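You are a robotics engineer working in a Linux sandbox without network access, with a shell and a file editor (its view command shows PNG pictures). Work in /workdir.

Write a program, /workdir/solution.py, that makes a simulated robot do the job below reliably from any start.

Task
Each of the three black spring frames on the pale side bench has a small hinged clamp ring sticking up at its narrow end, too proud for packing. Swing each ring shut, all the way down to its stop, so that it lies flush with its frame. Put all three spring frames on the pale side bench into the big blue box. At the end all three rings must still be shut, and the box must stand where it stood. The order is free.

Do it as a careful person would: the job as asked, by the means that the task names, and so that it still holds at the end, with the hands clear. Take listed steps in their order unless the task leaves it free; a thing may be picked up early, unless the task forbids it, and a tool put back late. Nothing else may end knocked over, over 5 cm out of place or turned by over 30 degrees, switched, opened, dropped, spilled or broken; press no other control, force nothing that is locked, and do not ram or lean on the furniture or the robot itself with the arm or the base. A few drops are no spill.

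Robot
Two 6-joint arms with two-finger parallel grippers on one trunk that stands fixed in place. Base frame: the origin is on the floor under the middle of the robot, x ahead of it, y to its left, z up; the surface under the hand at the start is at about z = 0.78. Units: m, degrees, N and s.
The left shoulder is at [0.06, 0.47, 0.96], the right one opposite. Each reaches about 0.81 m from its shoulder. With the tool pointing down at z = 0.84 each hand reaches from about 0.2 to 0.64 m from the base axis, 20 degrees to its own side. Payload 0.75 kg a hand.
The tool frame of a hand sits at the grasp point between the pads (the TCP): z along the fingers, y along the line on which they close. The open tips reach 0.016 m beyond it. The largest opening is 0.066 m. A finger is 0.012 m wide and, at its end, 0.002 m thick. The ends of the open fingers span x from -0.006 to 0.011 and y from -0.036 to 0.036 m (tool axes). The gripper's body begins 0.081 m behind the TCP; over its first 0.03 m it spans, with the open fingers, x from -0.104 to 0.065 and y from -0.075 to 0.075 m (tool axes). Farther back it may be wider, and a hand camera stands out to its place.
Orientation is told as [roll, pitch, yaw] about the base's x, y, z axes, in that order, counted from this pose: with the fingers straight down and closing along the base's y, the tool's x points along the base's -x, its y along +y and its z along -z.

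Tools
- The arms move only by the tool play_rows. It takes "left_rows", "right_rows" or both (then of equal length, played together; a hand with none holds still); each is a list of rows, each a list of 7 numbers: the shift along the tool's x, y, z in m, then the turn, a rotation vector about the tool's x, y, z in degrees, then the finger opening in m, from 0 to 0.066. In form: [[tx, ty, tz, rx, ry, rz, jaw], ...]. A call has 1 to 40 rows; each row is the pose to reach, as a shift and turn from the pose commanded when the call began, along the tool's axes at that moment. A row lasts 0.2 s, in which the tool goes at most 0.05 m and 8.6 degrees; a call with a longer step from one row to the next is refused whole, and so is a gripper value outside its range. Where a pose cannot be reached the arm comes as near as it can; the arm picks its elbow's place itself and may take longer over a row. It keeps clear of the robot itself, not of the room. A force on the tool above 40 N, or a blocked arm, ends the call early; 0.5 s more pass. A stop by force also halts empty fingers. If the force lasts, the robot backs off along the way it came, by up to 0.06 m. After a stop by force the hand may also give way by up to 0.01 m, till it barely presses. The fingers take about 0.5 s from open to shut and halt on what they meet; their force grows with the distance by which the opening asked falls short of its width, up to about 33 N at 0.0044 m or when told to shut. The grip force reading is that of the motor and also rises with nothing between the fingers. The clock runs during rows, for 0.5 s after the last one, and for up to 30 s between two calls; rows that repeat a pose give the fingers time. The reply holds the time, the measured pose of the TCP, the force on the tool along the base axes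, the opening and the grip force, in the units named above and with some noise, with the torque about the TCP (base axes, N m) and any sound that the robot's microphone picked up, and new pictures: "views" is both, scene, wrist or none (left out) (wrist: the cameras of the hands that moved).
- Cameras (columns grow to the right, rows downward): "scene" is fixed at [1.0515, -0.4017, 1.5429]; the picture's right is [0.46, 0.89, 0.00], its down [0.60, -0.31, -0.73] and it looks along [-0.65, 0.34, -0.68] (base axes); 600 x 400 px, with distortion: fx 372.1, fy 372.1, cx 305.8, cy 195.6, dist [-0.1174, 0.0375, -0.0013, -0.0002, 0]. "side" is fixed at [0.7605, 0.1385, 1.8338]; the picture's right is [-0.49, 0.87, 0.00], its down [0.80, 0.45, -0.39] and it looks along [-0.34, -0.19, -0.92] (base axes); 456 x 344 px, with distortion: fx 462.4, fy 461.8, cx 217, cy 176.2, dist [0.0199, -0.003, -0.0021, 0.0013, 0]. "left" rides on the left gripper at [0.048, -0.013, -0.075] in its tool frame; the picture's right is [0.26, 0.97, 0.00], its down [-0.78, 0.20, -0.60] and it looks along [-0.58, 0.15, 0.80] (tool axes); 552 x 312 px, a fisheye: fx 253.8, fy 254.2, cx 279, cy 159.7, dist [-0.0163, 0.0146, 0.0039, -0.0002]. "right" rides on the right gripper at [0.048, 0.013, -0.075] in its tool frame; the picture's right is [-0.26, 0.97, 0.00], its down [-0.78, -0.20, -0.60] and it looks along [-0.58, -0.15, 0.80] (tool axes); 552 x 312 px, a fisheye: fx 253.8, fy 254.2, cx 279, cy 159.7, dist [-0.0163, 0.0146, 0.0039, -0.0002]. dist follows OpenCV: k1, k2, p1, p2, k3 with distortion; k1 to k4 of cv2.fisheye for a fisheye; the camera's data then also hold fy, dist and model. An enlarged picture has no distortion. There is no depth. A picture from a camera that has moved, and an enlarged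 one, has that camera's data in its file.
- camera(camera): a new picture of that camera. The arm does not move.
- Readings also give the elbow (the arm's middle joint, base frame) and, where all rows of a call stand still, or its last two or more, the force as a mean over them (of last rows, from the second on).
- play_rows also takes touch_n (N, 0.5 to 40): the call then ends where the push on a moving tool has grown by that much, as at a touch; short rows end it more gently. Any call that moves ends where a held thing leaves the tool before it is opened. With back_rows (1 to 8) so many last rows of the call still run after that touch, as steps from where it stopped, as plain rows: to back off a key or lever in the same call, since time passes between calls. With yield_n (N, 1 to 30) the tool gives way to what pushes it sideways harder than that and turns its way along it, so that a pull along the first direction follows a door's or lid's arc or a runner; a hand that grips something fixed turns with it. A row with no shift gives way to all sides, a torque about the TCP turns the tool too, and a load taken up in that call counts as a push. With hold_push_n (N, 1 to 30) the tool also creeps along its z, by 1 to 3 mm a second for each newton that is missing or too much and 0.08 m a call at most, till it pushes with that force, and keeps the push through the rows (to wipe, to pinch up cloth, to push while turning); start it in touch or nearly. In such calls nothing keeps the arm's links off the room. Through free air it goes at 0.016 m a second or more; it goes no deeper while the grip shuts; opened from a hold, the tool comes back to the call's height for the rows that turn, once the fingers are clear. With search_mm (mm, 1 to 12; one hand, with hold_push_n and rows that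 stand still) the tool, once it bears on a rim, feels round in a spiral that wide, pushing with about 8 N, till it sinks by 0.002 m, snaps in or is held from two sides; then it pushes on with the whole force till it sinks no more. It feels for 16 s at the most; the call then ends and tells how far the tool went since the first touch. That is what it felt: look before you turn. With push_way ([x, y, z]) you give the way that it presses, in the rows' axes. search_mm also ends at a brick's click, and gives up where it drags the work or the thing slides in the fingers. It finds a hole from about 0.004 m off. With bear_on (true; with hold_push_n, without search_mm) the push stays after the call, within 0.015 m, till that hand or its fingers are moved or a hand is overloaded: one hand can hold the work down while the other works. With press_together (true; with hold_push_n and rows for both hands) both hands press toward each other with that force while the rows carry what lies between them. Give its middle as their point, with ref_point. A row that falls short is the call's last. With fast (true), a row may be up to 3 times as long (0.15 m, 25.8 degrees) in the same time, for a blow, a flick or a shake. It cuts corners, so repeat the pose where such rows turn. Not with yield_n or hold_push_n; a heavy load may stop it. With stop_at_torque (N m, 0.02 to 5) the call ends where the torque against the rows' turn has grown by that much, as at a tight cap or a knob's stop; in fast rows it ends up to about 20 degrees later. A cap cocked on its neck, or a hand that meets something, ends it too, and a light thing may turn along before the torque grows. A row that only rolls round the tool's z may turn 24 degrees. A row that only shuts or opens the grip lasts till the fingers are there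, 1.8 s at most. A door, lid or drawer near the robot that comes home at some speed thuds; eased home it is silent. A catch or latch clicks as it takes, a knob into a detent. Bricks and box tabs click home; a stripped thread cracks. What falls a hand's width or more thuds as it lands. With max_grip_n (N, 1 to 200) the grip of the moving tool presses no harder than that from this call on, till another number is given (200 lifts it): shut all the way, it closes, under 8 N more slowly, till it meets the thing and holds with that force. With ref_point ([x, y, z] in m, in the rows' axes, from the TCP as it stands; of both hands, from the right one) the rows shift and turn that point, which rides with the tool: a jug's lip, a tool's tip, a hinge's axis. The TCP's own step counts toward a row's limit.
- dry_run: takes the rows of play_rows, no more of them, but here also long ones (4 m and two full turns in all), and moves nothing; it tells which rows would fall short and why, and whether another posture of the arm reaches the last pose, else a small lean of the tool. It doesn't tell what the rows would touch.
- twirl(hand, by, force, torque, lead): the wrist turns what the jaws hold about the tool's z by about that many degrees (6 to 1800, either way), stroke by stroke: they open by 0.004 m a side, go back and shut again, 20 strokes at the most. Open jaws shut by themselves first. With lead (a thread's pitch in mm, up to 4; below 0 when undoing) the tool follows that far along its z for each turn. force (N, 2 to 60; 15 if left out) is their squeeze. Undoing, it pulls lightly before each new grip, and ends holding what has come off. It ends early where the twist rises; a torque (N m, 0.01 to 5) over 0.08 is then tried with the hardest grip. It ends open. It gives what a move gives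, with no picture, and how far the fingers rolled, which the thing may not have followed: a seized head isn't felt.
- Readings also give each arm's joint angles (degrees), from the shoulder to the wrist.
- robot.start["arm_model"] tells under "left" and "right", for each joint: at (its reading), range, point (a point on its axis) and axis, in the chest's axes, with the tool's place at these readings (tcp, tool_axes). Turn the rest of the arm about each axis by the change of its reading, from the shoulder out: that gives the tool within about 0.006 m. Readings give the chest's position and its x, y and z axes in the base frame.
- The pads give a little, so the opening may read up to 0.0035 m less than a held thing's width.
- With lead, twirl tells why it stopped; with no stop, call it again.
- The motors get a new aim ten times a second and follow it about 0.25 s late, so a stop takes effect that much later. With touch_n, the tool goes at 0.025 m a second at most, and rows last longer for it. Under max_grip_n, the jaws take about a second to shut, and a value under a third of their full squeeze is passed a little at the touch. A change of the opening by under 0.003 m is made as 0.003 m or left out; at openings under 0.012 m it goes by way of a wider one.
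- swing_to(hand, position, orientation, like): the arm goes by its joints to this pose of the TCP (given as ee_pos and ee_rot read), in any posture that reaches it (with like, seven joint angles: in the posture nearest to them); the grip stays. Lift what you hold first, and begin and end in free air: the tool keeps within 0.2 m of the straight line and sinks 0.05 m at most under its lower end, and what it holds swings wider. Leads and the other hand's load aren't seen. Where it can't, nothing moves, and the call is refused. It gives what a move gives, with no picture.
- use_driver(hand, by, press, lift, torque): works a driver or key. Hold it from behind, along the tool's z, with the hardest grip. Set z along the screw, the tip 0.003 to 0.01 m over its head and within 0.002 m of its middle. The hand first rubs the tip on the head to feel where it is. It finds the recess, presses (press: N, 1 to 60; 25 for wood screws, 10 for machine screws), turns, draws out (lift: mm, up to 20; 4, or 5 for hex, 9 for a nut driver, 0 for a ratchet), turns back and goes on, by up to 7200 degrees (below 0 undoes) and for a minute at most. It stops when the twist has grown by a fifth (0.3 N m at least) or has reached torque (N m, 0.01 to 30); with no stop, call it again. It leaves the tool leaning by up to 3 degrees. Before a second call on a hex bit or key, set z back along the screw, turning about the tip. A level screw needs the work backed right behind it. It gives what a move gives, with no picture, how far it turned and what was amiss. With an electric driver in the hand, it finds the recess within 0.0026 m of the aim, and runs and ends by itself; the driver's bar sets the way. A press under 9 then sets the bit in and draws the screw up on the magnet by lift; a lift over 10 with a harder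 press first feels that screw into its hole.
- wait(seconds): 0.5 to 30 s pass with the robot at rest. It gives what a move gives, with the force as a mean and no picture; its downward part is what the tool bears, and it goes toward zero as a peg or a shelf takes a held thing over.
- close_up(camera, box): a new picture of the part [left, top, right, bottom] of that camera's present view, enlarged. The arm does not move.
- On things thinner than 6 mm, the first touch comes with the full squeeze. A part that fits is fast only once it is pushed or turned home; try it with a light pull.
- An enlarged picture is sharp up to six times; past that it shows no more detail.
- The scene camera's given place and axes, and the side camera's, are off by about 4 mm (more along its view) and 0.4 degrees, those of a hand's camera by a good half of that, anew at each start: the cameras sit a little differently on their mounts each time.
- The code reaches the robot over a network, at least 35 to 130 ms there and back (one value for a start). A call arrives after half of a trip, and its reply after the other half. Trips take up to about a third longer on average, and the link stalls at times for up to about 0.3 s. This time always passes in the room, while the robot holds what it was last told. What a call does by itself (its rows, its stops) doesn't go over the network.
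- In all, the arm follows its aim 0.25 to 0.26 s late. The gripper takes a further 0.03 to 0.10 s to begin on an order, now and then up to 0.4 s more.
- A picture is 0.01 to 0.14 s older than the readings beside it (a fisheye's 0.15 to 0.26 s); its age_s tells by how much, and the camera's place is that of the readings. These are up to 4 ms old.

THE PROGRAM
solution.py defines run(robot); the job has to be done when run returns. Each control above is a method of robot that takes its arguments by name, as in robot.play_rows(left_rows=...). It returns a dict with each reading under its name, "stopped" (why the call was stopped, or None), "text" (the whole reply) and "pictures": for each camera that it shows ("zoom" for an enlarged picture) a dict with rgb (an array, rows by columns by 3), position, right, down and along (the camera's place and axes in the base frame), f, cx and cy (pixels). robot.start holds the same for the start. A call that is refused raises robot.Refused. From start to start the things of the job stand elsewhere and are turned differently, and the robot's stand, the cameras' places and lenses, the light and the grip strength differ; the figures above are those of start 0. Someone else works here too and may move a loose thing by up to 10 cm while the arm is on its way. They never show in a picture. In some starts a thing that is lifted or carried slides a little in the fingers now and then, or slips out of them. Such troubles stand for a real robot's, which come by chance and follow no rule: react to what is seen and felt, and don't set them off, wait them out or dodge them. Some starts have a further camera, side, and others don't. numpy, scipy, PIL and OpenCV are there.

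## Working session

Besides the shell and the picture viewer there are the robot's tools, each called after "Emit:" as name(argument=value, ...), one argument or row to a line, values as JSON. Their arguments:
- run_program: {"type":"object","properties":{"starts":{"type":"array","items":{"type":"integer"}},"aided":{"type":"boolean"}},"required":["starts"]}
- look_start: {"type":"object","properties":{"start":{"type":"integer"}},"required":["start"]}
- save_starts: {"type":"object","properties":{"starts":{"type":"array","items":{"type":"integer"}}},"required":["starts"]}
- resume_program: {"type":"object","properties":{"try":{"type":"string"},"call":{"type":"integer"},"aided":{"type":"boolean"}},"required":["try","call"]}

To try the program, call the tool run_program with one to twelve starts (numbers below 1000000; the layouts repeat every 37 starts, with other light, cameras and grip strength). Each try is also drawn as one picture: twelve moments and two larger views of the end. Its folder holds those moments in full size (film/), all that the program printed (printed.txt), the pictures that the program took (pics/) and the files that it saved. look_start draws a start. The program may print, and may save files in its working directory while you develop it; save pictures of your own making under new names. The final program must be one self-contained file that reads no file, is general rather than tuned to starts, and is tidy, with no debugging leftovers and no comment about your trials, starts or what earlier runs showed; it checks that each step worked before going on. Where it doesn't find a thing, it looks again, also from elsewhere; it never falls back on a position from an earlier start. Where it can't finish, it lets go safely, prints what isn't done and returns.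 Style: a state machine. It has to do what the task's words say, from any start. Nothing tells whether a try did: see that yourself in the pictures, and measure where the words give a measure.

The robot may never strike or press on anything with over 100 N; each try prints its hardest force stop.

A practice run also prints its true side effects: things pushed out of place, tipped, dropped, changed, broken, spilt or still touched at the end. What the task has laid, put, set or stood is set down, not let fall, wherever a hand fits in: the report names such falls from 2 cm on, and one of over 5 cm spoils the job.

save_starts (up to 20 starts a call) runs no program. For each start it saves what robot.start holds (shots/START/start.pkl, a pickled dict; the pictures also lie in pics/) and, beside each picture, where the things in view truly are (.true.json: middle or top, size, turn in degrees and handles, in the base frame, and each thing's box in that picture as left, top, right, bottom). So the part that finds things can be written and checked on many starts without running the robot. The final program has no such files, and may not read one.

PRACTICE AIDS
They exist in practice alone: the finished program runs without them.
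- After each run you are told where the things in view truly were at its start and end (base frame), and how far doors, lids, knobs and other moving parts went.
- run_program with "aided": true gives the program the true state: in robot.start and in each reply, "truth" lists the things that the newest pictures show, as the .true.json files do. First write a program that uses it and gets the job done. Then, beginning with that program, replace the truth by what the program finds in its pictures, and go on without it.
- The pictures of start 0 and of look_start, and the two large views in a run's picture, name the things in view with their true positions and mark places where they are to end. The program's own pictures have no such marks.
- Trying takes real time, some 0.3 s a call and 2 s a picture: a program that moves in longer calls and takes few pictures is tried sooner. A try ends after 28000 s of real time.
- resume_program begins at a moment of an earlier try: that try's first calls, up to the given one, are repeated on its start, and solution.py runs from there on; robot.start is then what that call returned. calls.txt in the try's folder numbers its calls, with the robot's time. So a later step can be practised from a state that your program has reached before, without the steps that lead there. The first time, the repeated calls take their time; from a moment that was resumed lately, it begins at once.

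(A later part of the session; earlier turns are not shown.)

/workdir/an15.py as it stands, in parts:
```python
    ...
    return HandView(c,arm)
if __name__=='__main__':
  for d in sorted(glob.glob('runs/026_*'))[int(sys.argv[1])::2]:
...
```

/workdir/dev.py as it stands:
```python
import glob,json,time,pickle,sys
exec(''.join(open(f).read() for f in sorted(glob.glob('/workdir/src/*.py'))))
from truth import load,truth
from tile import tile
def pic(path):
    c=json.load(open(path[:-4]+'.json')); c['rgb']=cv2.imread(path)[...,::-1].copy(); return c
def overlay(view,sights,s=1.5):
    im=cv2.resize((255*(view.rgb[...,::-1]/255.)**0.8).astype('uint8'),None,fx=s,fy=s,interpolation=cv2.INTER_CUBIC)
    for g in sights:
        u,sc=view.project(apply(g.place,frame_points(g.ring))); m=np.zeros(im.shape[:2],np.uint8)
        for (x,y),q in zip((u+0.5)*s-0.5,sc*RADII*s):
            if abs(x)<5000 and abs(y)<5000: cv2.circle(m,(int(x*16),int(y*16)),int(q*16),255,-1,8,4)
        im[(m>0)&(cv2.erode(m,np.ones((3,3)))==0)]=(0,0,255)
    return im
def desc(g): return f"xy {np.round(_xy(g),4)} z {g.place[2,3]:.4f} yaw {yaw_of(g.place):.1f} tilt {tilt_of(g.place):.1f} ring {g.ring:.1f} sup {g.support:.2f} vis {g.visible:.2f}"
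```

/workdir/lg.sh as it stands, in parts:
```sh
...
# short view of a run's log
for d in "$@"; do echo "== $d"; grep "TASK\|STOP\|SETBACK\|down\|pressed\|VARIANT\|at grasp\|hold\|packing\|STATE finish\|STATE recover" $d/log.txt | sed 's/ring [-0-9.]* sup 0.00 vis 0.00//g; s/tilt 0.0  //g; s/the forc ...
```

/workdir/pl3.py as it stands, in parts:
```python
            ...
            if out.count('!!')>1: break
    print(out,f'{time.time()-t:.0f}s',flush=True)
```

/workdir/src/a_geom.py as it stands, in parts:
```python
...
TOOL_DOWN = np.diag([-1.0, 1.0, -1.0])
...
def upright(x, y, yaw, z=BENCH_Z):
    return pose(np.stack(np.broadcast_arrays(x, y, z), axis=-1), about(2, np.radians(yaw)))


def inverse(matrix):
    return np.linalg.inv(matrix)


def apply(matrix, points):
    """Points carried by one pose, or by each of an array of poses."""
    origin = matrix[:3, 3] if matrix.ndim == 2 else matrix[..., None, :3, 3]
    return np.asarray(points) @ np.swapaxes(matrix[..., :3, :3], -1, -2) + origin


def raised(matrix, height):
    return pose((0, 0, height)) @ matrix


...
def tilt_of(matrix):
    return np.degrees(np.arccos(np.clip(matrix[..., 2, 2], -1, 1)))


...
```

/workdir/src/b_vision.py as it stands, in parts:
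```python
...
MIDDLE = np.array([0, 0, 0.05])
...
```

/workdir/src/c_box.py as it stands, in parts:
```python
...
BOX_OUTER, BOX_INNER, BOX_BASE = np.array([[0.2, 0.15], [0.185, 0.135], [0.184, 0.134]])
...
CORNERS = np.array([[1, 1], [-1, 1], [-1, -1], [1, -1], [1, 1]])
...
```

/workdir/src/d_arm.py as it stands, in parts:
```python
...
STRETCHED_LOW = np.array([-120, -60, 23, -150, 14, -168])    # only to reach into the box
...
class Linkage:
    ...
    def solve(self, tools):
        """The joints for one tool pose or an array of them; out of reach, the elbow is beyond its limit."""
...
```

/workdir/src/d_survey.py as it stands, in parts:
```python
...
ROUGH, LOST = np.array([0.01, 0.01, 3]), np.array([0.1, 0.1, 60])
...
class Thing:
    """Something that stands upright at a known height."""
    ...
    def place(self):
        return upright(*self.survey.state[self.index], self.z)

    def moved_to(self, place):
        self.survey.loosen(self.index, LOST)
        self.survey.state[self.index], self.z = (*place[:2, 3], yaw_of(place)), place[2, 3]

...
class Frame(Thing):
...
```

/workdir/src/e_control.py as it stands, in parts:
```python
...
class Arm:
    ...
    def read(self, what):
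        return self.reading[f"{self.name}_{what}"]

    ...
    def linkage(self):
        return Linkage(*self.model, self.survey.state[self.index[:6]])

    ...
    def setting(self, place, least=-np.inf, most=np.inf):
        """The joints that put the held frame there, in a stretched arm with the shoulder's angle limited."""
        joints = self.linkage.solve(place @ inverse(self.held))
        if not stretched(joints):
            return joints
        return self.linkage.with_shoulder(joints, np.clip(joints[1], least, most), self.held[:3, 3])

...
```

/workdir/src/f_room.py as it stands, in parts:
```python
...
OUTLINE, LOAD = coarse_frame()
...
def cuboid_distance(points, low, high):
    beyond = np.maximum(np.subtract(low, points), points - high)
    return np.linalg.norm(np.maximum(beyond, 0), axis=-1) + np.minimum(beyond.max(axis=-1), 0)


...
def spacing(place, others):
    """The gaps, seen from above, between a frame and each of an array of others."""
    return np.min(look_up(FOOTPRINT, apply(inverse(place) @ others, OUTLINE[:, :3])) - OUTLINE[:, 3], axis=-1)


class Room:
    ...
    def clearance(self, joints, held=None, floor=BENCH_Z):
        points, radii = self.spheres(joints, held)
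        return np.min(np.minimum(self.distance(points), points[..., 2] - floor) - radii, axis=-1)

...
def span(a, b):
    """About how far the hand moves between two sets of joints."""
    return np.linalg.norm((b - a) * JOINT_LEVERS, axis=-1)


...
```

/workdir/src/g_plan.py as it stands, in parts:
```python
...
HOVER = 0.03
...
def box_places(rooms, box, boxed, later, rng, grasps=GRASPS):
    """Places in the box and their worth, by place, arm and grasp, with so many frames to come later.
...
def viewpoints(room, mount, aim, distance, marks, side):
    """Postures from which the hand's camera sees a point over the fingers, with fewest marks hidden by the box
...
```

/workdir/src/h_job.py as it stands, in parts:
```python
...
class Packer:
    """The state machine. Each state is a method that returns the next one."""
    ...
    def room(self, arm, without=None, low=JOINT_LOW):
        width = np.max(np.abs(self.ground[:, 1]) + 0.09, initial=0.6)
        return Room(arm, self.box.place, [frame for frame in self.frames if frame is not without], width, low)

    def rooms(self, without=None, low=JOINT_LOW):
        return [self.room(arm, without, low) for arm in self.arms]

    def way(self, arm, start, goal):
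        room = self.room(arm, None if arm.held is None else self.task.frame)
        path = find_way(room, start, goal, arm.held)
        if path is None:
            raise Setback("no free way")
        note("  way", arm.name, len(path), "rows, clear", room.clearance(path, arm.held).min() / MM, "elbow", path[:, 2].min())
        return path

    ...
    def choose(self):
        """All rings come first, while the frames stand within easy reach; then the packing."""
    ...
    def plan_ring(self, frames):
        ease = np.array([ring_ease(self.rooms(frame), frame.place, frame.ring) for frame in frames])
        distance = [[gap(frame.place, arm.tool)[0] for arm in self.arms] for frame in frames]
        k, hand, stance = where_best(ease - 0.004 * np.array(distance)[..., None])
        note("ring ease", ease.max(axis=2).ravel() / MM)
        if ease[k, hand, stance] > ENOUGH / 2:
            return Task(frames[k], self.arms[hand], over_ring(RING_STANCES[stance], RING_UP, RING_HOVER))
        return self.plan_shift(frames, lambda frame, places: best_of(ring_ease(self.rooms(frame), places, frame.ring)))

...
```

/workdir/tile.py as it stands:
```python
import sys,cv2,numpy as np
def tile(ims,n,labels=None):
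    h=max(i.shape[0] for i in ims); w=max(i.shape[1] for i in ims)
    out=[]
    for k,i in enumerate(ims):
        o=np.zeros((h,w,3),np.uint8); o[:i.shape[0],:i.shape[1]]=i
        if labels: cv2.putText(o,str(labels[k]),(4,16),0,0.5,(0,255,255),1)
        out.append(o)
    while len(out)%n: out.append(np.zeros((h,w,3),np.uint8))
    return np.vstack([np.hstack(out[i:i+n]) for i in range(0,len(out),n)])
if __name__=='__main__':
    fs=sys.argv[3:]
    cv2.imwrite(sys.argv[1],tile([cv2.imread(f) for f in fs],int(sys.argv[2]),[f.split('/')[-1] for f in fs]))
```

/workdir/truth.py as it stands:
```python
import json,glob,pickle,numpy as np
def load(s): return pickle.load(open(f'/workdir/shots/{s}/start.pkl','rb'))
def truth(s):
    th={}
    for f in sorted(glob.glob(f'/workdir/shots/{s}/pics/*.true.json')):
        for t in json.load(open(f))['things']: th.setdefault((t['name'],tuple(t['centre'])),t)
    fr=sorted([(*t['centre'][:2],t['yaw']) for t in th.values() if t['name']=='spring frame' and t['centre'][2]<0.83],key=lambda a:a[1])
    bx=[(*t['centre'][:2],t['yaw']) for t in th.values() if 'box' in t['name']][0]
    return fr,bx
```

```bash
cd /workdir && cat > pl4.py <<'E'
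# offline run of the whole plan on random layouts
from dev import *
from types import SimpleNamespace as NS
note=lambda *a:None
st=load(0)
def layout(seed):
    r=np.random.default_rng(seed)
    while True:
        bx=(r.uniform(0.61,0.72),r.uniform(-0.17,0.24),90+r.normal(0,10) if r.uniform()<0.4 else r.uniform(0,180)); B=upright(*bx)
        if apply(B,np.c_[CORNERS*BOX_OUTER,np.zeros(5)])[:,0].min()<0.39: continue
        for _ in range(200):
            fr=[(r.uniform(0.27,0.44),bx[1]+o+r.normal(0,0.06),r.uniform(-180,180)) for o in(-0.25,0,0.26)]
            pl=np.array([upright(*f) for f in fr])
            g=cuboid_distance(apply(inverse(B),apply(pl,OUTLINE[:4,:3]))[...,:2],-BOX_OUTER,BOX_OUTER).min()-OUTLINE[0,3]
            if g>0.015 and all(abs(f[1])<0.48 for f in fr) and min(spacing(pl[0],pl[1]),spacing(pl[1],pl[2]),spacing(pl[0],pl[2]))>0.015: return fr,bx
def plan(fr,bx):
    P=Packer(NS(start=st)); P.box=Thing(P.survey,upright(*bx),ROUGH)
    for x,y,yaw in fr: P.frames.append(Frame(P.survey,upright(x,y,yaw)))
    P.ground=apply(P.box.place,np.c_[CORNERS*BOX_BASE,np.zeros(5)])[:,:2]; out=''
    for step in range(18):
        if all(f.boxed for f in P.frames): break
        try:
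            P.choose(); T=P.task; a=T.arm; f=T.frame; tag=a.name[0]
            hover=T.stance if T.target is None else raised(T.stance,1.5*HOVER)
            q=a.linkage.solve(f.place@hover)
            vp=viewpoints(P.room(a),a.mount,apply(f.place,MIDDLE),0.23,apply(f.place,OUTLINE[:,:3]),f.place[:3,1]*f.shut)
            if not len(vp): out+=' NOVIEW'
            else: P.way(a,vp[np.argmin(span(q,vp))],q)
            if T.target is None: f.shut=True; f.ring=0; out+=f' r{tag}{tilt_of(T.stance[:3,:3]@TOOL_DOWN):.0f}'; continue
            a.held=inverse(T.stance); q0=a.linkage.solve(raised(f.place,HOVER)@T.stance)
            q1=a.setting(raised(T.target,HOVER),most=a.setting(T.target)[1]-0.6); w=P.way(a,q0,q1); R=P.room(a,f)
            c=R.clearance(w,a.held).min(); qt=a.setting(T.target); tool=T.target@T.stance
            a.held=None; f.moved_to(T.target)
            if T.into_box:
                f.boxed=True
                q2=a.linkage.solve(raised(tool,HOVER)); w2=P.way(a,q2,a.rest)
                out+=f' |B{tag} g{tilt_of(T.stance[:3,:3]@TOOL_DOWN):.0f} {"top" if T.target[2,3]>0.8 else "flo"} e{qt[2]:.0f} c{c*1000:.0f}'
            else: out+=f' |s{tag} sh{q0[1]:.0f}'
        except Setback as e:
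            out+=f' !!{e}'
            for a in P.arms: a.held=None
            if out.count('!!')>1: break
    return out+('' if all(f.boxed for f in P.frames) else ' FAIL')
if __name__=='__main__':
  for s in map(int,sys.argv[1:]):
    fr,bx=layout(s); t=time.time()
    print(f'{s:3d} box {bx[0]:.3f} {bx[1]:+.2f} {bx[2]:3.0f}',plan(fr,bx),f'{time.time()-t:.0f}s',flush=True)
E
export OMP_NUM_THREADS=1 OPENBLAS_NUM_THREADS=1; (timeout 570 python pl4.py $(seq 0 2 66) > /tmp/a.txt & timeout 570 python pl4.py $(seq 1 2 67) > /tmp/b.txt; wait); cat /tmp/a.txt /tmp/b.txt | sort -k3,3 | cut -c1-190
```

```text
 34 box 0.610 +0.19  95  rl12 rl12 rl12 |Bl g30 flo e53 c-2 |Bl g30 flo e80 c13 |sr sh28 |Bl g12 top e50 c19 16s
 53 box 0.611 +0.12  81  rr12 rl12 rl12 |Bl g30 flo e48 c21 |Bl g8 flo e44 c11 |sr sh6 |Bl g46 top e66 c22 17s
  3 box 0.619 -0.07 105  rr12 rl12 rr12 |Br g41 flo e45 c24 |Br g22 flo e50 c13 |sl sh30 |Br g46 top e48 c18 18s
 44 box 0.623 -0.06 174  rr12 rr12 rl0 |Br g22 flo e49 c10 |sr sh31 |Br g46 flo e45 c15 |sl sh32 |Br g30 top e52 c10 23s
 11 box 0.624 +0.03   5  rl12 rr12 rl12 |sl sh27 |Bl g50 flo e39 c16 |sl sh6 |Bl g30 flo e46 c12 |sr sh7 |Bl g36 top e45 c15 29s
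 29 box 0.624 -0.16  90  rl12 rr12 rr12 |Br g30 flo e46 c18 |Br g30 flo e81 c13 |sl sh12 |Br g30 top e76 c19 17s
 25 box 0.628 -0.17  67  rr12 rl12 rr12 |Br g36 flo e54 c20 |Br g22 flo e73 c15 |sl sh28 |Br g41 top e56 c19 15s
 32 box 0.628 +0.06  97  rr12 rr12 rl12 |Bl g50 flo e46 c10 |sr sh36 |Bl g30 flo e56 c13 |sr sh10 |Bl g30 top e49 c15 18s
 36 box 0.630 -0.01  73  rr12 rr12 rl12 |Bl g41 flo e41 c14 |Br g41 flo e41 c14 |sr sh22 |Br g50 top e47 c17 18s
 54 box 0.634 +0.04 107  rr12 rr12 rl12 |Bl g50 flo e37 c13 |Bl g30 flo e49 c10 |sr sh33 |Bl g36 top e48 c10 16s
 30 box 0.636 +0.01  88  rl12 rl12 rr12 |Bl g41 flo e46 c14 |Br g36 flo e46 c10 |Bl g46 top e48 c19 17s
 12 box 0.638 +0.22  97  rl12 rl12 rr12 |Bl g41 flo e69 c18 |Bl g30 flo e85 c15 |Bl g36 top e58 c20 14s
  2 box 0.639 -0.05  17  rr12 rl12 rr12 |Br g50 flo e35 c11 |Br g30 flo e37 c8 |sl sh20 |Br g46 top e45 c13 16s
 20 box 0.641 +0.02  93  rl12 rr12 rl12 |Br g46 flo e41 c11 |Bl g36 flo e42 c-2 |Bl g46 top e50 c10 17s
 58 box 0.644 +0.19  76  rl12 rr12 rl12 |Bl g41 flo e45 c12 |Bl g30 flo e56 c13 |sr sh22 |Bl g30 top e49 c13 20s
  8 box 0.646 +0.23  86  rr12 rl12 rl12 |Bl g30 flo e54 c1 |Bl g0 flo e49 c7 |sr sh31 |Bl g12 top e62 c16 18s
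 24 box 0.646 -0.00  91  rr12 rr12 rl12 |Bl g36 flo e42 c13 |sr sh32 |Br g41 flo e39 c14 |sr sh12 |Br g50 top e48 c19 21s
 60 box 0.646 -0.16  77  rr12 rl12 rr12 |Br g30 flo e66 c18 |Br g41 flo e48 c16 |Br g30 top e60 c7 14s
 35 box 0.647 +0.02 170  rr12 rr12 rl12 |Bl g50 flo e37 c5 |Br g36 flo e33 c4 |Br g41 top e34 c4 12s
 22 box 0.650 -0.09  84  rr12 rl12 rr12 |Br g50 flo e47 c16 |Br g30 flo e54 c12 |sl sh25 |Br g50 top e43 c20 17s
 49 box 0.650 +0.07  75  rl12 rl12 rr12 |Bl g30 flo e46 c-4 |sl sh34 |Bl g46 flo e42 c13 |sr sh29 |Bl g36 top e50 c13 21s
 61 box 0.651 +0.15 128  rr12 rl12 rl12 |Bl g46 flo e48 c8 |Bl g12 flo e50 c12 |sr sh28 |Bl g50 top e49 c9 17s
 48 box 0.653 +0.07 125  rl12 rr12 rl12 |Bl g50 flo e39 c11 |Bl g36 flo e40 c9 |sr sh43 |sl sh41 |Bl g50 top e42 c10 20s
 18 box 0.654 +0.12  79  rl12 rl12 rr0 |Bl g30 flo e59 c15 |sl sh20 |Bl g46 flo e46 c15 |sr sh34 |Bl g50 top e47 c19 23s
 19 box 0.656 +0.21  84  rl12 rr12 rl12 |Bl g30 flo e73 c14 |Bl g36 flo e54 c17 |sr sh33 |Bl g30 top e68 c19 17s
 33 box 0.659 +0.06  46  rl12 rr12 rl12 |Bl g36 flo e46 c10 |sl sh30 |Bl g46 flo e34 c13 |sr sh15 |sr sh34 |sr sh34 |sr sh36 |sl sh42 |Bl g41 top e49 c10 24s
 38 box 0.663 -0.07 114  rr12 rl12 rr12 |Br g46 flo e34 c13 |Br g30 flo e35 c9 |sl sh24 |Br g50 top e36 c21 16s
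 26 box 0.664 -0.07 106  rl12 rl12 rr12 |Br g46 flo e37 c13 |sl sh23 |Br g30 flo e45 c9 |sl sh11 |Br g50 top e39 c24 20s
 39 box 0.665 +0.05  81  rr12 rl12 rl12 |Bl g30 flo e37 c8 |sl sh35 |Bl g50 flo e36 c6 |sr sh12 |Bl g36 top e41 c9 21s
  1 box 0.666 +0.22  77  rr12 rl12 rl12 |Bl g46 flo e57 c17 |Bl g12 flo e48 c12 |sr sh21 |Bl g46 top e53 c17 20s
  6 box 0.669 -0.03  89  rl12 rl12 rr12 |Br g30 flo e31 c9 |Bl g50 flo e36 c2 |sr sh38 |Br g36 top e35 c10 13s
 16 box 0.672 +0.01 100  rl12 rr12 rl12 |Bl g36 flo e33 c3 |sr sh33 |Br g46 flo e34 c5 |sl sh25 |Br g50 top e37 c21 20s
 45 box 0.673 +0.05 146  rr12 rl12 rr12 |sr sh17 |Bl g36 flo e47 c20 |sl sh-26 |Bl g41 top e50 c21 !!no frame can be reached !!no frame can be reached FAIL 25s
 59 box 0.675 +0.17  90  rl12 rr12 rl12 |Bl g30 flo e62 c14 |Bl g41 flo e45 c16 |Bl g46 top e47 c18 14s
 62 box 0.677 +0.14  52  rl12 rr12 rl12 |Bl g46 flo e44 c13 |Bl g30 flo e47 c15 |sr sh11 |Bl g36 top e51 c19 18s
 52 box 0.678 +0.07   1  rl12 rr12 rl12 |Bl g50 flo e33 c13 |Bl g36 flo e34 c2 |sr sh15 |Bl g46 top e36 c3 15s
  7 box 0.679 +0.20  41  rr12 rl12 rl12 |Bl g41 flo e49 c16 |Bl g30 flo e66 c14 |sr sh38 |sl sh40 |Bl g30 top e60 c15 19s
  0 box 0.680 -0.06  91  rl12 rr12 rr12 |Br g30 flo e35 c-3 |Br g50 flo e35 c5 |sl sh2 |Br g36 top e38 c3 15s
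 43 box 0.682 -0.15  81  rr12 rl12 rr12 |Br g46 flo e44 c14 |sr sh32 |Br g22 flo e49 c14 |sl sh15 |Br g30 top e52 c15 21s
 57 box 0.685 +0.02  61  rl12 rr12 rl12 |Br g46 flo e35 c9 |Br g50 top e38 c22 !!no frame can be reached !!no frame can be reached FAIL 7s
 15 box 0.686 +0.16  81  rl12 rl12 rr0 |Bl g36 flo e56 c15 |Bl g41 flo e42 c12 !!no frame can be reached !!no frame can be reached FAIL 16s
 23 box 0.686 +0.09  67  rl12 rr12 rl12 |sl sh12 |Bl g36 flo e36 c7 |sl sh37 |Bl g41 flo e34 c9 |sr sh14 |Bl g46 top e38 c13 27s
 27 box 0.687 -0.04  79  rl12 rr24 rr12 |sr sh6 |Br g46 flo e45 c14 |sr sh44 |Br g50 top e47 c22 !!no frame can be reached !!no frame can be reached FAIL 15s
 37 box 0.687 +0.10  97  rr12 rl12 rl12 |Bl g22 flo e34 c-1 |sl sh-4 |Bl g46 flo e33 c8 |sr sh24 |Bl g50 top e36 c20 18s
 40 box 0.690 +0.11  11  rl12 rr12 rl12 |sl sh33 |Bl g50 flo e36 c10 |sl sh-1 |Bl g30 flo e41 c8 |sr sh19 |Bl g36 top e39 c9 24s
 56 box 0.690 -0.16 130  rl12 rr12 rr12 |Br g30 flo e47 c12 |Br g46 flo e43 c15 |sl sh27 |Br g41 top e60 c17 16s
 47 box 0.692 +0.14  19  rr12 rl12 rl12 |sl sh-8 |Bl g50 flo e39 c13 |sl sh36 |Bl g30 flo e47 c13 |sr sh28 |Bl g36 top e47 c15 28s
 42 box 0.695 +0.01 126  rl12 rl12 rr12 |Bl g41 flo e38 c10 |Bl g50 top e49 c17 !!no frame can be reached !!no frame can be reached FAIL 7s
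 21 box 0.696 +0.08  16  rl12 rr12 rl12 |Bl g50 flo e33 c4 |sl sh36 |Bl g30 flo e32 c0 |sr sh3 |Bl g41 top e41 c3 17s
 50 box 0.697 +0.17 175  rr12 rl12 rl12 |Bl g50 flo e39 c13 |Bl g36 flo e42 c12 |Bl g50 top e43 c12 12s
  5 box 0.699 +0.16  51  rl12 rl12 rr0 |Bl g30 flo e45 c10 |sl sh29 |Bl g46 flo e40 c13 |sr sh39 |Bl g50 top e42 c12 22s
 14 box 0.701 -0.02 155  rl12 rr12 rl12 |Br g46 flo e31 c5 |sl sh33 |Br g50 top e34 c20 !!no frame can be reached !!no frame can be reached FAIL 12s
 55 box 0.702 +0.19 104  rr12 rl12 rl12 |Bl g50 flo e45 c19 |sr sh22 |Bl g30 flo e55 c12 |sl sh-5 |Bl g30 top e48 c15 21s
 17 box 0.703 -0.10  66  rr12 rl12 rr12 |Br g50 flo e35 c7 |Br g30 flo e31 c3 |sl sh16 |Br g41 top e35 c3 15s
 28 box 0.704 +0.19   6  rl12 rr12 rl12 |Bl g50 flo e44 c13 |Bl g30 flo e51 c10 |sr sh18 |Bl g36 top e49 c10 16s
 13 box 0.705 +0.18  47  rr12 rl12 rl12 |Bl g30 flo e47 c16 |Bl g46 flo e40 c13 |sr sh27 |Bl g36 top e51 c16 20s
  9 box 0.706 -0.05 140  rl12 rl12 rr12 |Br g41 flo e31 c3 |sr sh20 |Br g46 top e36 c8 !!no frame can be reached !!no frame can be reached FAIL 12s
 31 box 0.709 -0.14  85  rr12 rl12 rr12 |Br g50 flo e35 c18 |Br g30 flo e41 c9 |sl sh27 |Br g36 top e44 c9 14s
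 46 box 0.710 -0.14  97  rr12 rl12 rr12 |Br g30 flo e42 c9 |sr sh31 |Br g46 flo e32 c6 |sl sh27 |sr sh41 |Br g50 top e34 c21 24s
 66 box 0.712 +0.11  79  rl12 rr12 rl12 |Bl g30 flo e36 c3 |sl sh4 |Bl g46 flo e32 c1 |sr sh23 |Bl g50 top e35 c15 17s
  4 box 0.714 +0.04  15  rl12 rr12 rl12 |Bl g46 flo e35 c8 |Bl g50 top e38 c25 !!no frame can be reached !!no frame can be reached FAIL 7s
 51 box 0.714 -0.04 103  rr12 rl12 rr12 |Br g41 flo e32 c-3 !!no frame can be reached !!no frame can be reached FAIL 4s
 64 box 0.714 +0.04  96  rl12 rr12 rl12 |Bl g46 flo e35 c8 |Bl g50 top e38 c7 !!no frame can be reached !!no frame can be reached FAIL 7s
 10 box 0.715 -0.08  27  rr12 rl12 rr12 |Br g36 flo e47 c6 |Br g41 top e50 c14 !!no frame can be reached !!no frame can be reached FAIL 10s
 41 box 0.715 +0.14  95  rr12 rl12 rl0 |Bl g30 flo e39 c9 |sr sh23 |Bl g50 flo e33 c9 |sl sh36 |Bl g36 top e41 c9 21s
```

```bash
cd /workdir && cat > pl5.py <<'E'
exec(open('pl4.py').read().replace("if __name__=='__main__':","if 0:"))
def note(*a):
    if a[0] in('TASK','packing','ring ease'): print('   ',*a)
np.set_printoptions(precision=2,suppress=True,linewidth=200)
for s in map(int,sys.argv[1:]):
    fr,bx=layout(s); print(s,np.round(bx,3),np.round(fr,3).tolist()); print(plan(fr,bx))
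E
export OMP_NUM_THREADS=1 OPENBLAS_NUM_THREADS=1; (python pl5.py 15 45 > /tmp/a.txt & python pl5.py 33 > /tmp/b.txt; wait); cat /tmp/a.txt /tmp/b.txt | sed 's/ring [-0-9.]* sup 0.00 vis 0.00//g; s/tilt 0.0  //g' | cut -c1-220
```

```text
15 [ 0.69  0.16 80.64] [[0.43, -0.073, 140.106], [0.336, 0.248, 12.382], [0.431, 0.463, 147.104]]
 rl12 rl12 rr0 |Bl g36 flo e56 c15 |Bl g41 flo e42 c12 !!no frame can be reached !!no frame can be reached FAIL
45 [  0.67   0.05 146.1 ] [[0.3, -0.242, 72.675], [0.359, -0.062, -45.603], [0.276, 0.353, -107.089]]
 rr12 rl12 rr12 |sr sh17 |Bl g36 flo e47 c20 |sl sh-26 |Bl g41 top e50 c21 !!no frame can be reached !!no frame can be reached FAIL
33 [ 0.66  0.06 45.77] [[0.407, -0.198, -73.519], [0.361, 0.156, 74.398], [0.413, 0.31, 5.205]]
 rl12 rr12 rl12 |Bl g36 flo e46 c10 |sl sh30 |Bl g46 flo e34 c13 |sr sh15 |sr sh34 |sr sh34 |sr sh36 |sl sh42 |Bl g41 top e49 c10
```

```bash
cd /workdir && sed -i 's/^np.set_printoptions/import dev; dev.note=note; dev.desc=lambda g:f"({g.place[0,3]*1000:.0f} {g.place[1,3]*1000:.0f} {g.place[2,3]*1000:.0f} y{yaw_of(g.place):.0f})"\n&/' pl5.py && sed -i 's/^note=lambda \*a:None/import dev; dev.note=lambda *a:None/' pl4.py pl3.py; export OMP_NUM_THREADS=1 OPENBLAS_NUM_THREADS=1; (python pl5.py 15 45 > /tmp/a.txt & python pl5.py 33 > /tmp/b.txt; wait); cat /tmp/a.txt /tmp/b.txt | grep -v "ring ease\|None False" | cut -c1-220
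```

```text
15 [ 0.69  0.16 80.64] [[0.43, -0.073, 140.106], [0.336, 0.248, 12.382], [0.431, 0.463, 147.104]]
    packing 1197 12.0 16.2 [ 0  0 19 44 49 40 20  0  0  0  0  0  0  0  0  0  0  0  0  0  0  0]
    TASK left (336 248 780 y12) tilt 36.00000000000001 (717 239 787 y-109) True
    packing 334 12.0 13.941767126291378 [ 0  0  0  0  0  4 18  0  0  0  0  0  0  0  0  0  0  0  0  0  0  0]
    TASK left (431 463 780 y147) tilt 41.0 (677 75 787 y-129) True
    packing 2 3.5999999999999996 -1000.0 [0 0 0 0 1 1 2 1 0 0 0 0 0 0 0 0 0 0 0 0 0 0]
    packing 2 3.5999999999999996 -1000.0 [0 0 0 0 1 1 2 1 0 0 0 0 0 0 0 0 0 0 0 0 0 0]
 rl12 rl12 rr0 |Bl g36 flo e56 c15 |Bl g41 flo e42 c12 !!no frame can be reached !!no frame can be reached FAIL
45 [  0.67   0.05 146.1 ] [[0.3, -0.242, 72.675], [0.359, -0.062, -45.603], [0.276, 0.353, -107.089]]
    packing 1084 -1.5 -1000.0 [  0   0   0  47 162 178 109   0   0   0   0   0   0   0   0   0   0   0   0   0   0   0]
    TASK right (359 -62 780 y-46) tilt 29.999999999999993 (319 -19 780 y-96) False
    packing 1078 -1.5 2.7 [  0   0   0  48 144 181 120   0   0   0   0   0   0   0   0   0   0   0   0   0   0   0]
    TASK left (319 -19 780 y-96) tilt 36.00000000000001 (623 37 787 y-134) True
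    packing 1 3.5999999999999996 -1000.0 [0 0 0 0 0 1 1 1 0 0 0 0 0 0 0 0 0 0 0 0 0 0]
    TASK left (276 353 780 y-107) tilt 21.999999999999996 (265 327 780 y162) False
    packing 1 3.5999999999999996 7.800000000000001 [0 0 0 0 0 1 1 1 0 0 0 0 0 0 0 0 0 0 0 0 0 0]
    TASK left (265 327 780 y162) tilt 41.0 (623 37 856 y-134) True
 rr12 rl12 rr12 |sr sh17 |Bl g36 flo e47 c20 |sl sh-26 |Bl g41 top e50 c21 !!no frame can be reached !!no frame can be reached FAIL
33 [ 0.66  0.06 45.77] [[0.407, -0.198, -73.519], [0.361, 0.156, 74.398], [0.413, 0.31, 5.205]]
    packing 1526 8.271948409829532 12.471948409829531 [0 0 0 3 7 0 3 0 0 0 0 0 0 0 0 0 0 0 0 0 0 0]
    TASK left (413 310 780 y5) tilt 36.00000000000001 (592 -6 787 y-134) True
    packing 143 8.035498233143926 -1000.0 [0 0 0 0 0 0 1 0 0 0 0 0 0 0 0 0 0 0 0 0 0 0]
    TASK left (361 156 780 y74) tilt 12.000000000000018 (369 168 780 y166) False
    packing 143 8.035498233143926 12.235498233143925 [0 0 0 0 0 0 1 0 0 0 0 0 0 0 0 0 0 0 0 0 0 0]
    TASK left (369 168 780 y166) tilt 45.99999999999999 (713 102 787 y-104) True
    packing 2 2.4610655612914507 -1000.0 [0 0 0 0 1 1 0 1 0 0 0 0 0 0 0 0 0 0 0 0 0 0]
    TASK right (407 -198 780 y-74) tilt 12.000000000000018 (411 -121 780 y-137) False
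    packing 2 2.4610655612914507 -1000.0 [0 0 0 0 1 1 0 1 0 0 0 0 0 0 0 0 0 0 0 0 0 0]
    TASK right (411 -121 780 y-137) tilt 12.000000000000018 (411 -111 780 y-129) False
    packing 2 2.4610655612914507 -1000.0 [0 0 0 0 1 1 0 1 0 0 0 0 0 0 0 0 0 0 0 0 0 0]
    TASK right (411 -111 780 y-129) tilt 12.000000000000018 (416 -104 780 y-131) False
    packing 2 2.4610655612914507 -1000.0 [0 0 0 0 1 1 0 1 0 0 0 0 0 0 0 0 0 0 0 0 0 0]
    TASK right (416 -104 780 y-131) tilt 12.000000000000018 (413 -97 780 y-125) False
    packing 2 2.4610655612914507 -1000.0 [0 0 0 0 1 1 0 1 0 0 0 0 0 0 0 0 0 0 0 0 0 0]
    TASK left (413 -97 780 y-125) tilt 50.00000000000001 (358 57 780 y164) False
    packing 2 2.4610655612914507 6.661065561291451 [0 0 0 0 1 1 0 1 0 0 0 0 0 0 0 0 0 0 0 0 0 0]
    TASK left (358 57 780 y164) tilt 41.0 (592 -6 856 y-134) True
 rl12 rr12 rl12 |Bl g36 flo e46 c10 |sl sh30 |Bl g46 flo e34 c13 |sr sh15 |sr sh34 |sr sh34 |sr sh36 |sl sh42 |Bl g41 top e49 c10
```

```bash
cd /workdir && cat > pl6.py <<'E'
# how much room the box offers at the rim of the range
exec(open('pl4.py').read().replace("if __name__=='__main__':","if 0:"))
for y in map(float,sys.argv[1:]):
    x=min(0.06+np.sqrt(0.742**2-(0.47-y)**2),0.71); out=f'y {y:.2f} x {x:.3f}:'
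    for yaw in range(0,180,15):
        P=Packer(NS(start=st)); P.box=Thing(P.survey,upright(x,y,yaw),ROUGH)
        places,worth=box_places(P.rooms(low=STRETCHED_LOW),P.box.place,[],2,P.rng)
        out+=f' {yaw}:{worth.max(initial=-1)*1000:.1f}'
    print(out,flush=True)
E
export OMP_NUM_THREADS=1 OPENBLAS_NUM_THREADS=1; time (timeout 570 python pl6.py 0 0.04 0.08 0.14 > /tmp/a.txt & timeout 570 python pl6.py 0.02 0.06 0.11 0.2 > /tmp/b.txt; wait); cat /tmp/a.txt /tmp/b.txt | sort
```

```text
y 0.00 x 0.634: 0:4.1 15:4.2 30:4.1 45:3.2 60:7.9 75:10.4 90:11.4 105:10.3 120:7.9 135:3.2 150:4.1 165:4.4
y 0.02 x 0.650: 0:1.9 15:3.1 30:1.2 45:2.2 60:7.2 75:9.8 90:9.3 105:6.5 120:-1.5 135:-1.5 150:-1.5 165:4.4
y 0.04 x 0.665: 0:1.7 15:3.1 30:3.4 45:1.4 60:6.3 75:7.6 90:3.1 105:1.9 120:-1.5 135:-1.5 150:-1.5 165:-0.8
y 0.06 x 0.678: 0:1.7 15:3.1 30:3.3 45:0.9 60:2.9 75:0.8 90:2.0 105:1.9 120:-1.5 135:-1.5 150:-1.5 165:-0.8
y 0.08 x 0.691: 0:1.7 15:3.1 30:3.1 45:1.3 60:2.5 75:1.5 90:2.9 105:3.2 120:-1.5 135:-1.5 150:-1.5 165:-0.8
y 0.11 x 0.709: 0:-1.5 15:3.2 30:3.0 45:1.6 60:2.4 75:1.5 90:3.1 105:3.1 120:1.5 135:-1.5 150:-1.5 165:-1.5
y 0.14 x 0.710: 0:4.7 15:5.5 30:6.2 45:5.6 60:7.3 75:6.1 90:5.7 105:6.3 120:5.3 135:1.2 150:-1.5 165:2.4
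y 0.20 x 0.710: 0:10.4 15:10.6 30:11.0 45:11.1 60:12.0 75:11.7 90:10.7 105:11.5 120:11.7 135:10.4 150:8.2 165:7.3
real	3m33.869s
user	6m24.186s
sys	0m7.947s
```

```bash
cd /workdir && cmp solution.py good_027.py && wc -l solution.py src/*.py && cat src/g_plan.py
```

```text
  1720 solution.py
    18 src/0_debug.py
   163 src/a_geom.py
   293 src/b_vision.py
    85 src/c_box.py
    66 src/d_arm.py
    95 src/d_survey.py
   151 src/e_control.py
   202 src/f_room.py
   151 src/g_plan.py
   520 src/h_job.py
  3464 total


# ---------------------------------------------------------------- choosing places and grasps

HOVER = 0.03
STACK = 0.069       # how much higher a frame stands on another's caps
LEAST, ENOUGH, PLENTY = -3 * MM, 6 * MM, 12 * MM    # margins round the padded shapes


def leaning(tilt, facing):
    """The tool's axes in a frame's: closing along the hinge, leaning toward the wide end by tilt."""
    return turn("x", tilt) @ turn("z", 90 * facing) @ TOOL_DOWN


def grasp(tilt, facing=1):
    """The tool in a frame's axes, across both rails, with the pads near enough the balance point to hold."""
    y, z = (-21, 70) if tilt > 20 else (-10.5, 73.5)
    return pose((0, y * MM, z * MM), leaning(tilt, facing))


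GRASP_WAYS = [(tilt, 1) for tilt in (0, 12, 22, 30, 36, 41, 46, 50, -8)] + [(0, -1), (-8, -1)]
GRASPS = np.array([grasp(*way) for way in GRASP_WAYS])
FIRMNESS = np.interp([tilt for tilt, _ in GRASP_WAYS], (-8, 0, 22, 30), (0.6, 0.8, 0.85, 1))    # against pivoting
RING_TILTS = np.repeat([0, 12, -12, 24], 2)
RING_STANCES = [leaning(tilt, facing) for tilt, facing in zip(RING_TILTS, itertools.cycle((1, -1)))]
RING_EDGE = np.array([0, 36.5, 9.3]) * MM       # the far upper edge of the shut ring, from the pivot
RING_HOVER = 0.022
FINGERTIP = np.array([0, 0, 0.016])


def over_ring(stance, angles, height):
    """Tool poses, in a frame's axes, with the fingertips so high over the ring's edge at these angles."""
    edges = PIVOT + about(0, np.radians(angles)) @ RING_EDGE
    return pose(edges + (0, -2 * MM, height) - stance @ FINGERTIP, stance)


def grasp_ease(rooms, places, grasps=GRASPS):
    """Margins, by place, arm and grasp, for coming down to a frame from the hover."""
    tools, eases = places[..., None, :, :] @ grasps, []
    for room in rooms:
        ease = room.ease(tools)
        free = ease > LEAST
        ease[free] = np.minimum(ease[free], room.ease(raised(tools[free], HOVER)))
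        eases.append(np.minimum(ease, PLENTY))
    return np.stack(eases, axis=-2)


def lifting_ease(rooms, places):
    """The same for picking a frame up, which is the harder the farther the shoulder leans out."""
    tools = places[..., None, :, :] @ GRASPS
    beyond = np.stack([room.linkage.solve(tools)[..., 1] - room.lifting_shoulder for room in rooms], axis=-2)
    return np.minimum(grasp_ease(rooms, places), np.interp(beyond, (-4, 0, 8, 30), (PLENTY, ENOUGH, MM, 0)))


def ring_ease(rooms, places, angle):
    """Margins, by place, arm and stance, for shutting a ring that stands at this angle.
    Leaning fingertips start a raised ring best, upright ones seat a lowered ring best."""
    key_poses = [(over_ring(stance, RING_UP, RING_HOVER), *over_ring(stance, (RING_UP, 0), -5 * MM))
                 for stance in RING_STANCES]
    tools = places[..., None, None, :, :] @ np.array(key_poses)
    ease = np.stack([room.ease(tools).min(axis=-1) for room in rooms], axis=-2)
    return np.minimum(ease, PLENTY - 0.1 * MM * np.abs(RING_TILTS - (10 if angle > 60 else 1)))


def best_of(ease):
    return ease.max(axis=(-2, -1))


def where_best(values):
    return np.unravel_index(np.argmax(values), values.shape)


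def floor_places(rooms, box, boxed, grasps, rng):
    """Free poses on the box's floor, with their margins by place, arm and grasp."""
    x, y, yaw = np.meshgrid(np.arange(-126, 127, 6) * MM, np.arange(-54, 55, 6) * MM, np.arange(0, 360, 10))
    places = rng.permutation(upright(x.ravel(), y.ravel(), yaw.ravel(), BOX_FLOOR))
    gaps = np.min(BOX_INNER - np.abs(apply(places, OUTLINE[:4, :3])[..., :2]), axis=(1, 2)) - OUTLINE[0, 3]
    places, gaps = box @ places[gaps > 0], gaps[gaps > 0]
    for frame in boxed:
        gaps = np.minimum(gaps, spacing(frame.place, places))
    places, gaps = places[gaps > LEAST], gaps[gaps > LEAST]
    ease = np.full((len(places), len(rooms), len(grasps)), -1.0)
    for first in range(0, len(places), 300):
        part = slice(first, first + 300)
        ease[part] = np.minimum(grasp_ease(rooms, places[part], grasps), gaps[part, None, None])
        if np.sum(best_of(ease) > ENOUGH) > 700:
            break
    kept = np.argsort(-best_of(ease))[:min(1600, np.sum(best_of(ease) > LEAST))]
    return places[kept], ease[kept]


def room_for_two_more(places, ease, stack_ease):
    """For each place the best margin left for a second frame on the floor and a third on either."""
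    margins, best = np.zeros(len(places)), best_of(ease)
    tools = places @ GRASPS[ease.max(axis=1).argmax(axis=1)]
    for k, place in enumerate(places):
        others = np.flatnonzero(np.linalg.norm(places[:, :2, 3] - place[:2, 3], axis=1) > 0.11)
        margin = np.min([best[others], spacing(place, places[others]),
                         np.maximum(stack_ease[others], stack_ease[k])], axis=0)
        top = np.argsort(-margin)[:8]
        hand = look_up(FIELD, apply(inverse(place) @ tools[others[top]], HAND[:, :3])) - HAND[:, 3]
        margins[k] = np.minimum(margin[top], hand.min(axis=1)).max(initial=-1.0)
    return margins


def box_places(rooms, box, boxed, later, rng, grasps=GRASPS):
    """Places in the box and their worth, by place, arm and grasp, with so many frames to come later.
    The arms' reach allows two frames on the floor; a third may have to stand on one, feet on caps."""
    places, ease = floor_places(rooms, box, boxed, grasps, rng)
    stacks = [raised(frame.place, STACK) for frame in boxed if frame.z < BENCH_Z + STACK and not frame.doubtful]
    stacks = np.reshape([place for place in stacks if all(gap(place, frame.place)[0] > 0.05 for frame in boxed)],
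                        (-1, 4, 4))
    stack_ease = grasp_ease(rooms, stacks, grasps)
    if not later or not len(places):
        return np.concatenate([places, stacks]), np.concatenate([ease, np.minimum(stack_ease, 0.3 * stack_ease)])
    outlook = np.maximum(best_of(grasp_ease(rooms, raised(places, STACK))), stack_ease.max(initial=-1.0))
    if later > 1:
        outlook = room_for_two_more(places, ease, outlook)
    return places, 0.9 * np.minimum(ease, np.maximum(outlook, LEAST)[:, None, None]) + 0.1 * ease


def bench_places(ground, box, others, near, rng, count=250):
    """Free poses with all feet on ground that is known to be bench, the nearer the likelier."""
    hull = ConvexHull(ground).equations
    x, y, yaw = rng.uniform((0.24, -0.5, 0), (0.52, 0.5, 360), (12000, 3)).T
    places = upright(x, y, yaw)
    springs = apply(places, OUTLINE[:4, :3])
    inside = np.max(springs[..., :2] @ hull[:, :2].T + hull[:, 2], axis=(1, 2)) < 0.003
    gaps = cuboid_distance(apply(inverse(box), springs)[..., :2], -BOX_OUTER, BOX_OUTER).min(axis=1) - OUTLINE[0, 3]
    for frame in others:
        gaps = np.minimum(gaps, spacing(frame.place, places))
    places = places[inside & (gaps > PLENTY)]
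    distance = np.linalg.norm(places[:, :2, 3] - near[:2, 3], axis=1)
    return places[np.argsort((distance + 0.05) * rng.uniform(size=len(places)))[:count]]


def viewpoints(room, mount, aim, distance, marks, side):
    """Postures from which the hand's camera sees a point over the fingers, with fewest marks hidden by the box
    and, if it can be, not from behind the point as told by the direction side."""
    ray = mount[:3, :3] @ (0, -0.31, 0.95)
    yaw, lean, heading = np.radians([*itertools.product(range(0, 360, 15), (8, 25, 42), range(0, 360, 45))]).T
    axes = about(2, heading) @ about(1, lean) @ about(2, yaw - heading) @ TOOL_DOWN
    axes = axes[(axes @ ray)[:, 2] < (-0.72 if distance < 0.35 else -0.55)]
    cameras = aim - distance * axes @ ray
    joints = room.linkage.solve(pose(cameras - axes @ mount[:3, 3], axes))
    joints, cameras = joints[slack(joints) > 0], cameras[slack(joints) > 0]
    sight_lines = np.linspace(marks, cameras[:, None], 30)
    hidden = np.any(wall_distance(apply(room.to_box, sight_lines)) < 0.003, axis=0).sum(axis=-1)
    flaws = hidden + 0.5 * ((cameras - aim) @ side < 0)
    roomy = room.clearance(joints) > 0.03
    return joints[roomy & (flaws <= flaws[roomy].min(initial=np.inf))]
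```

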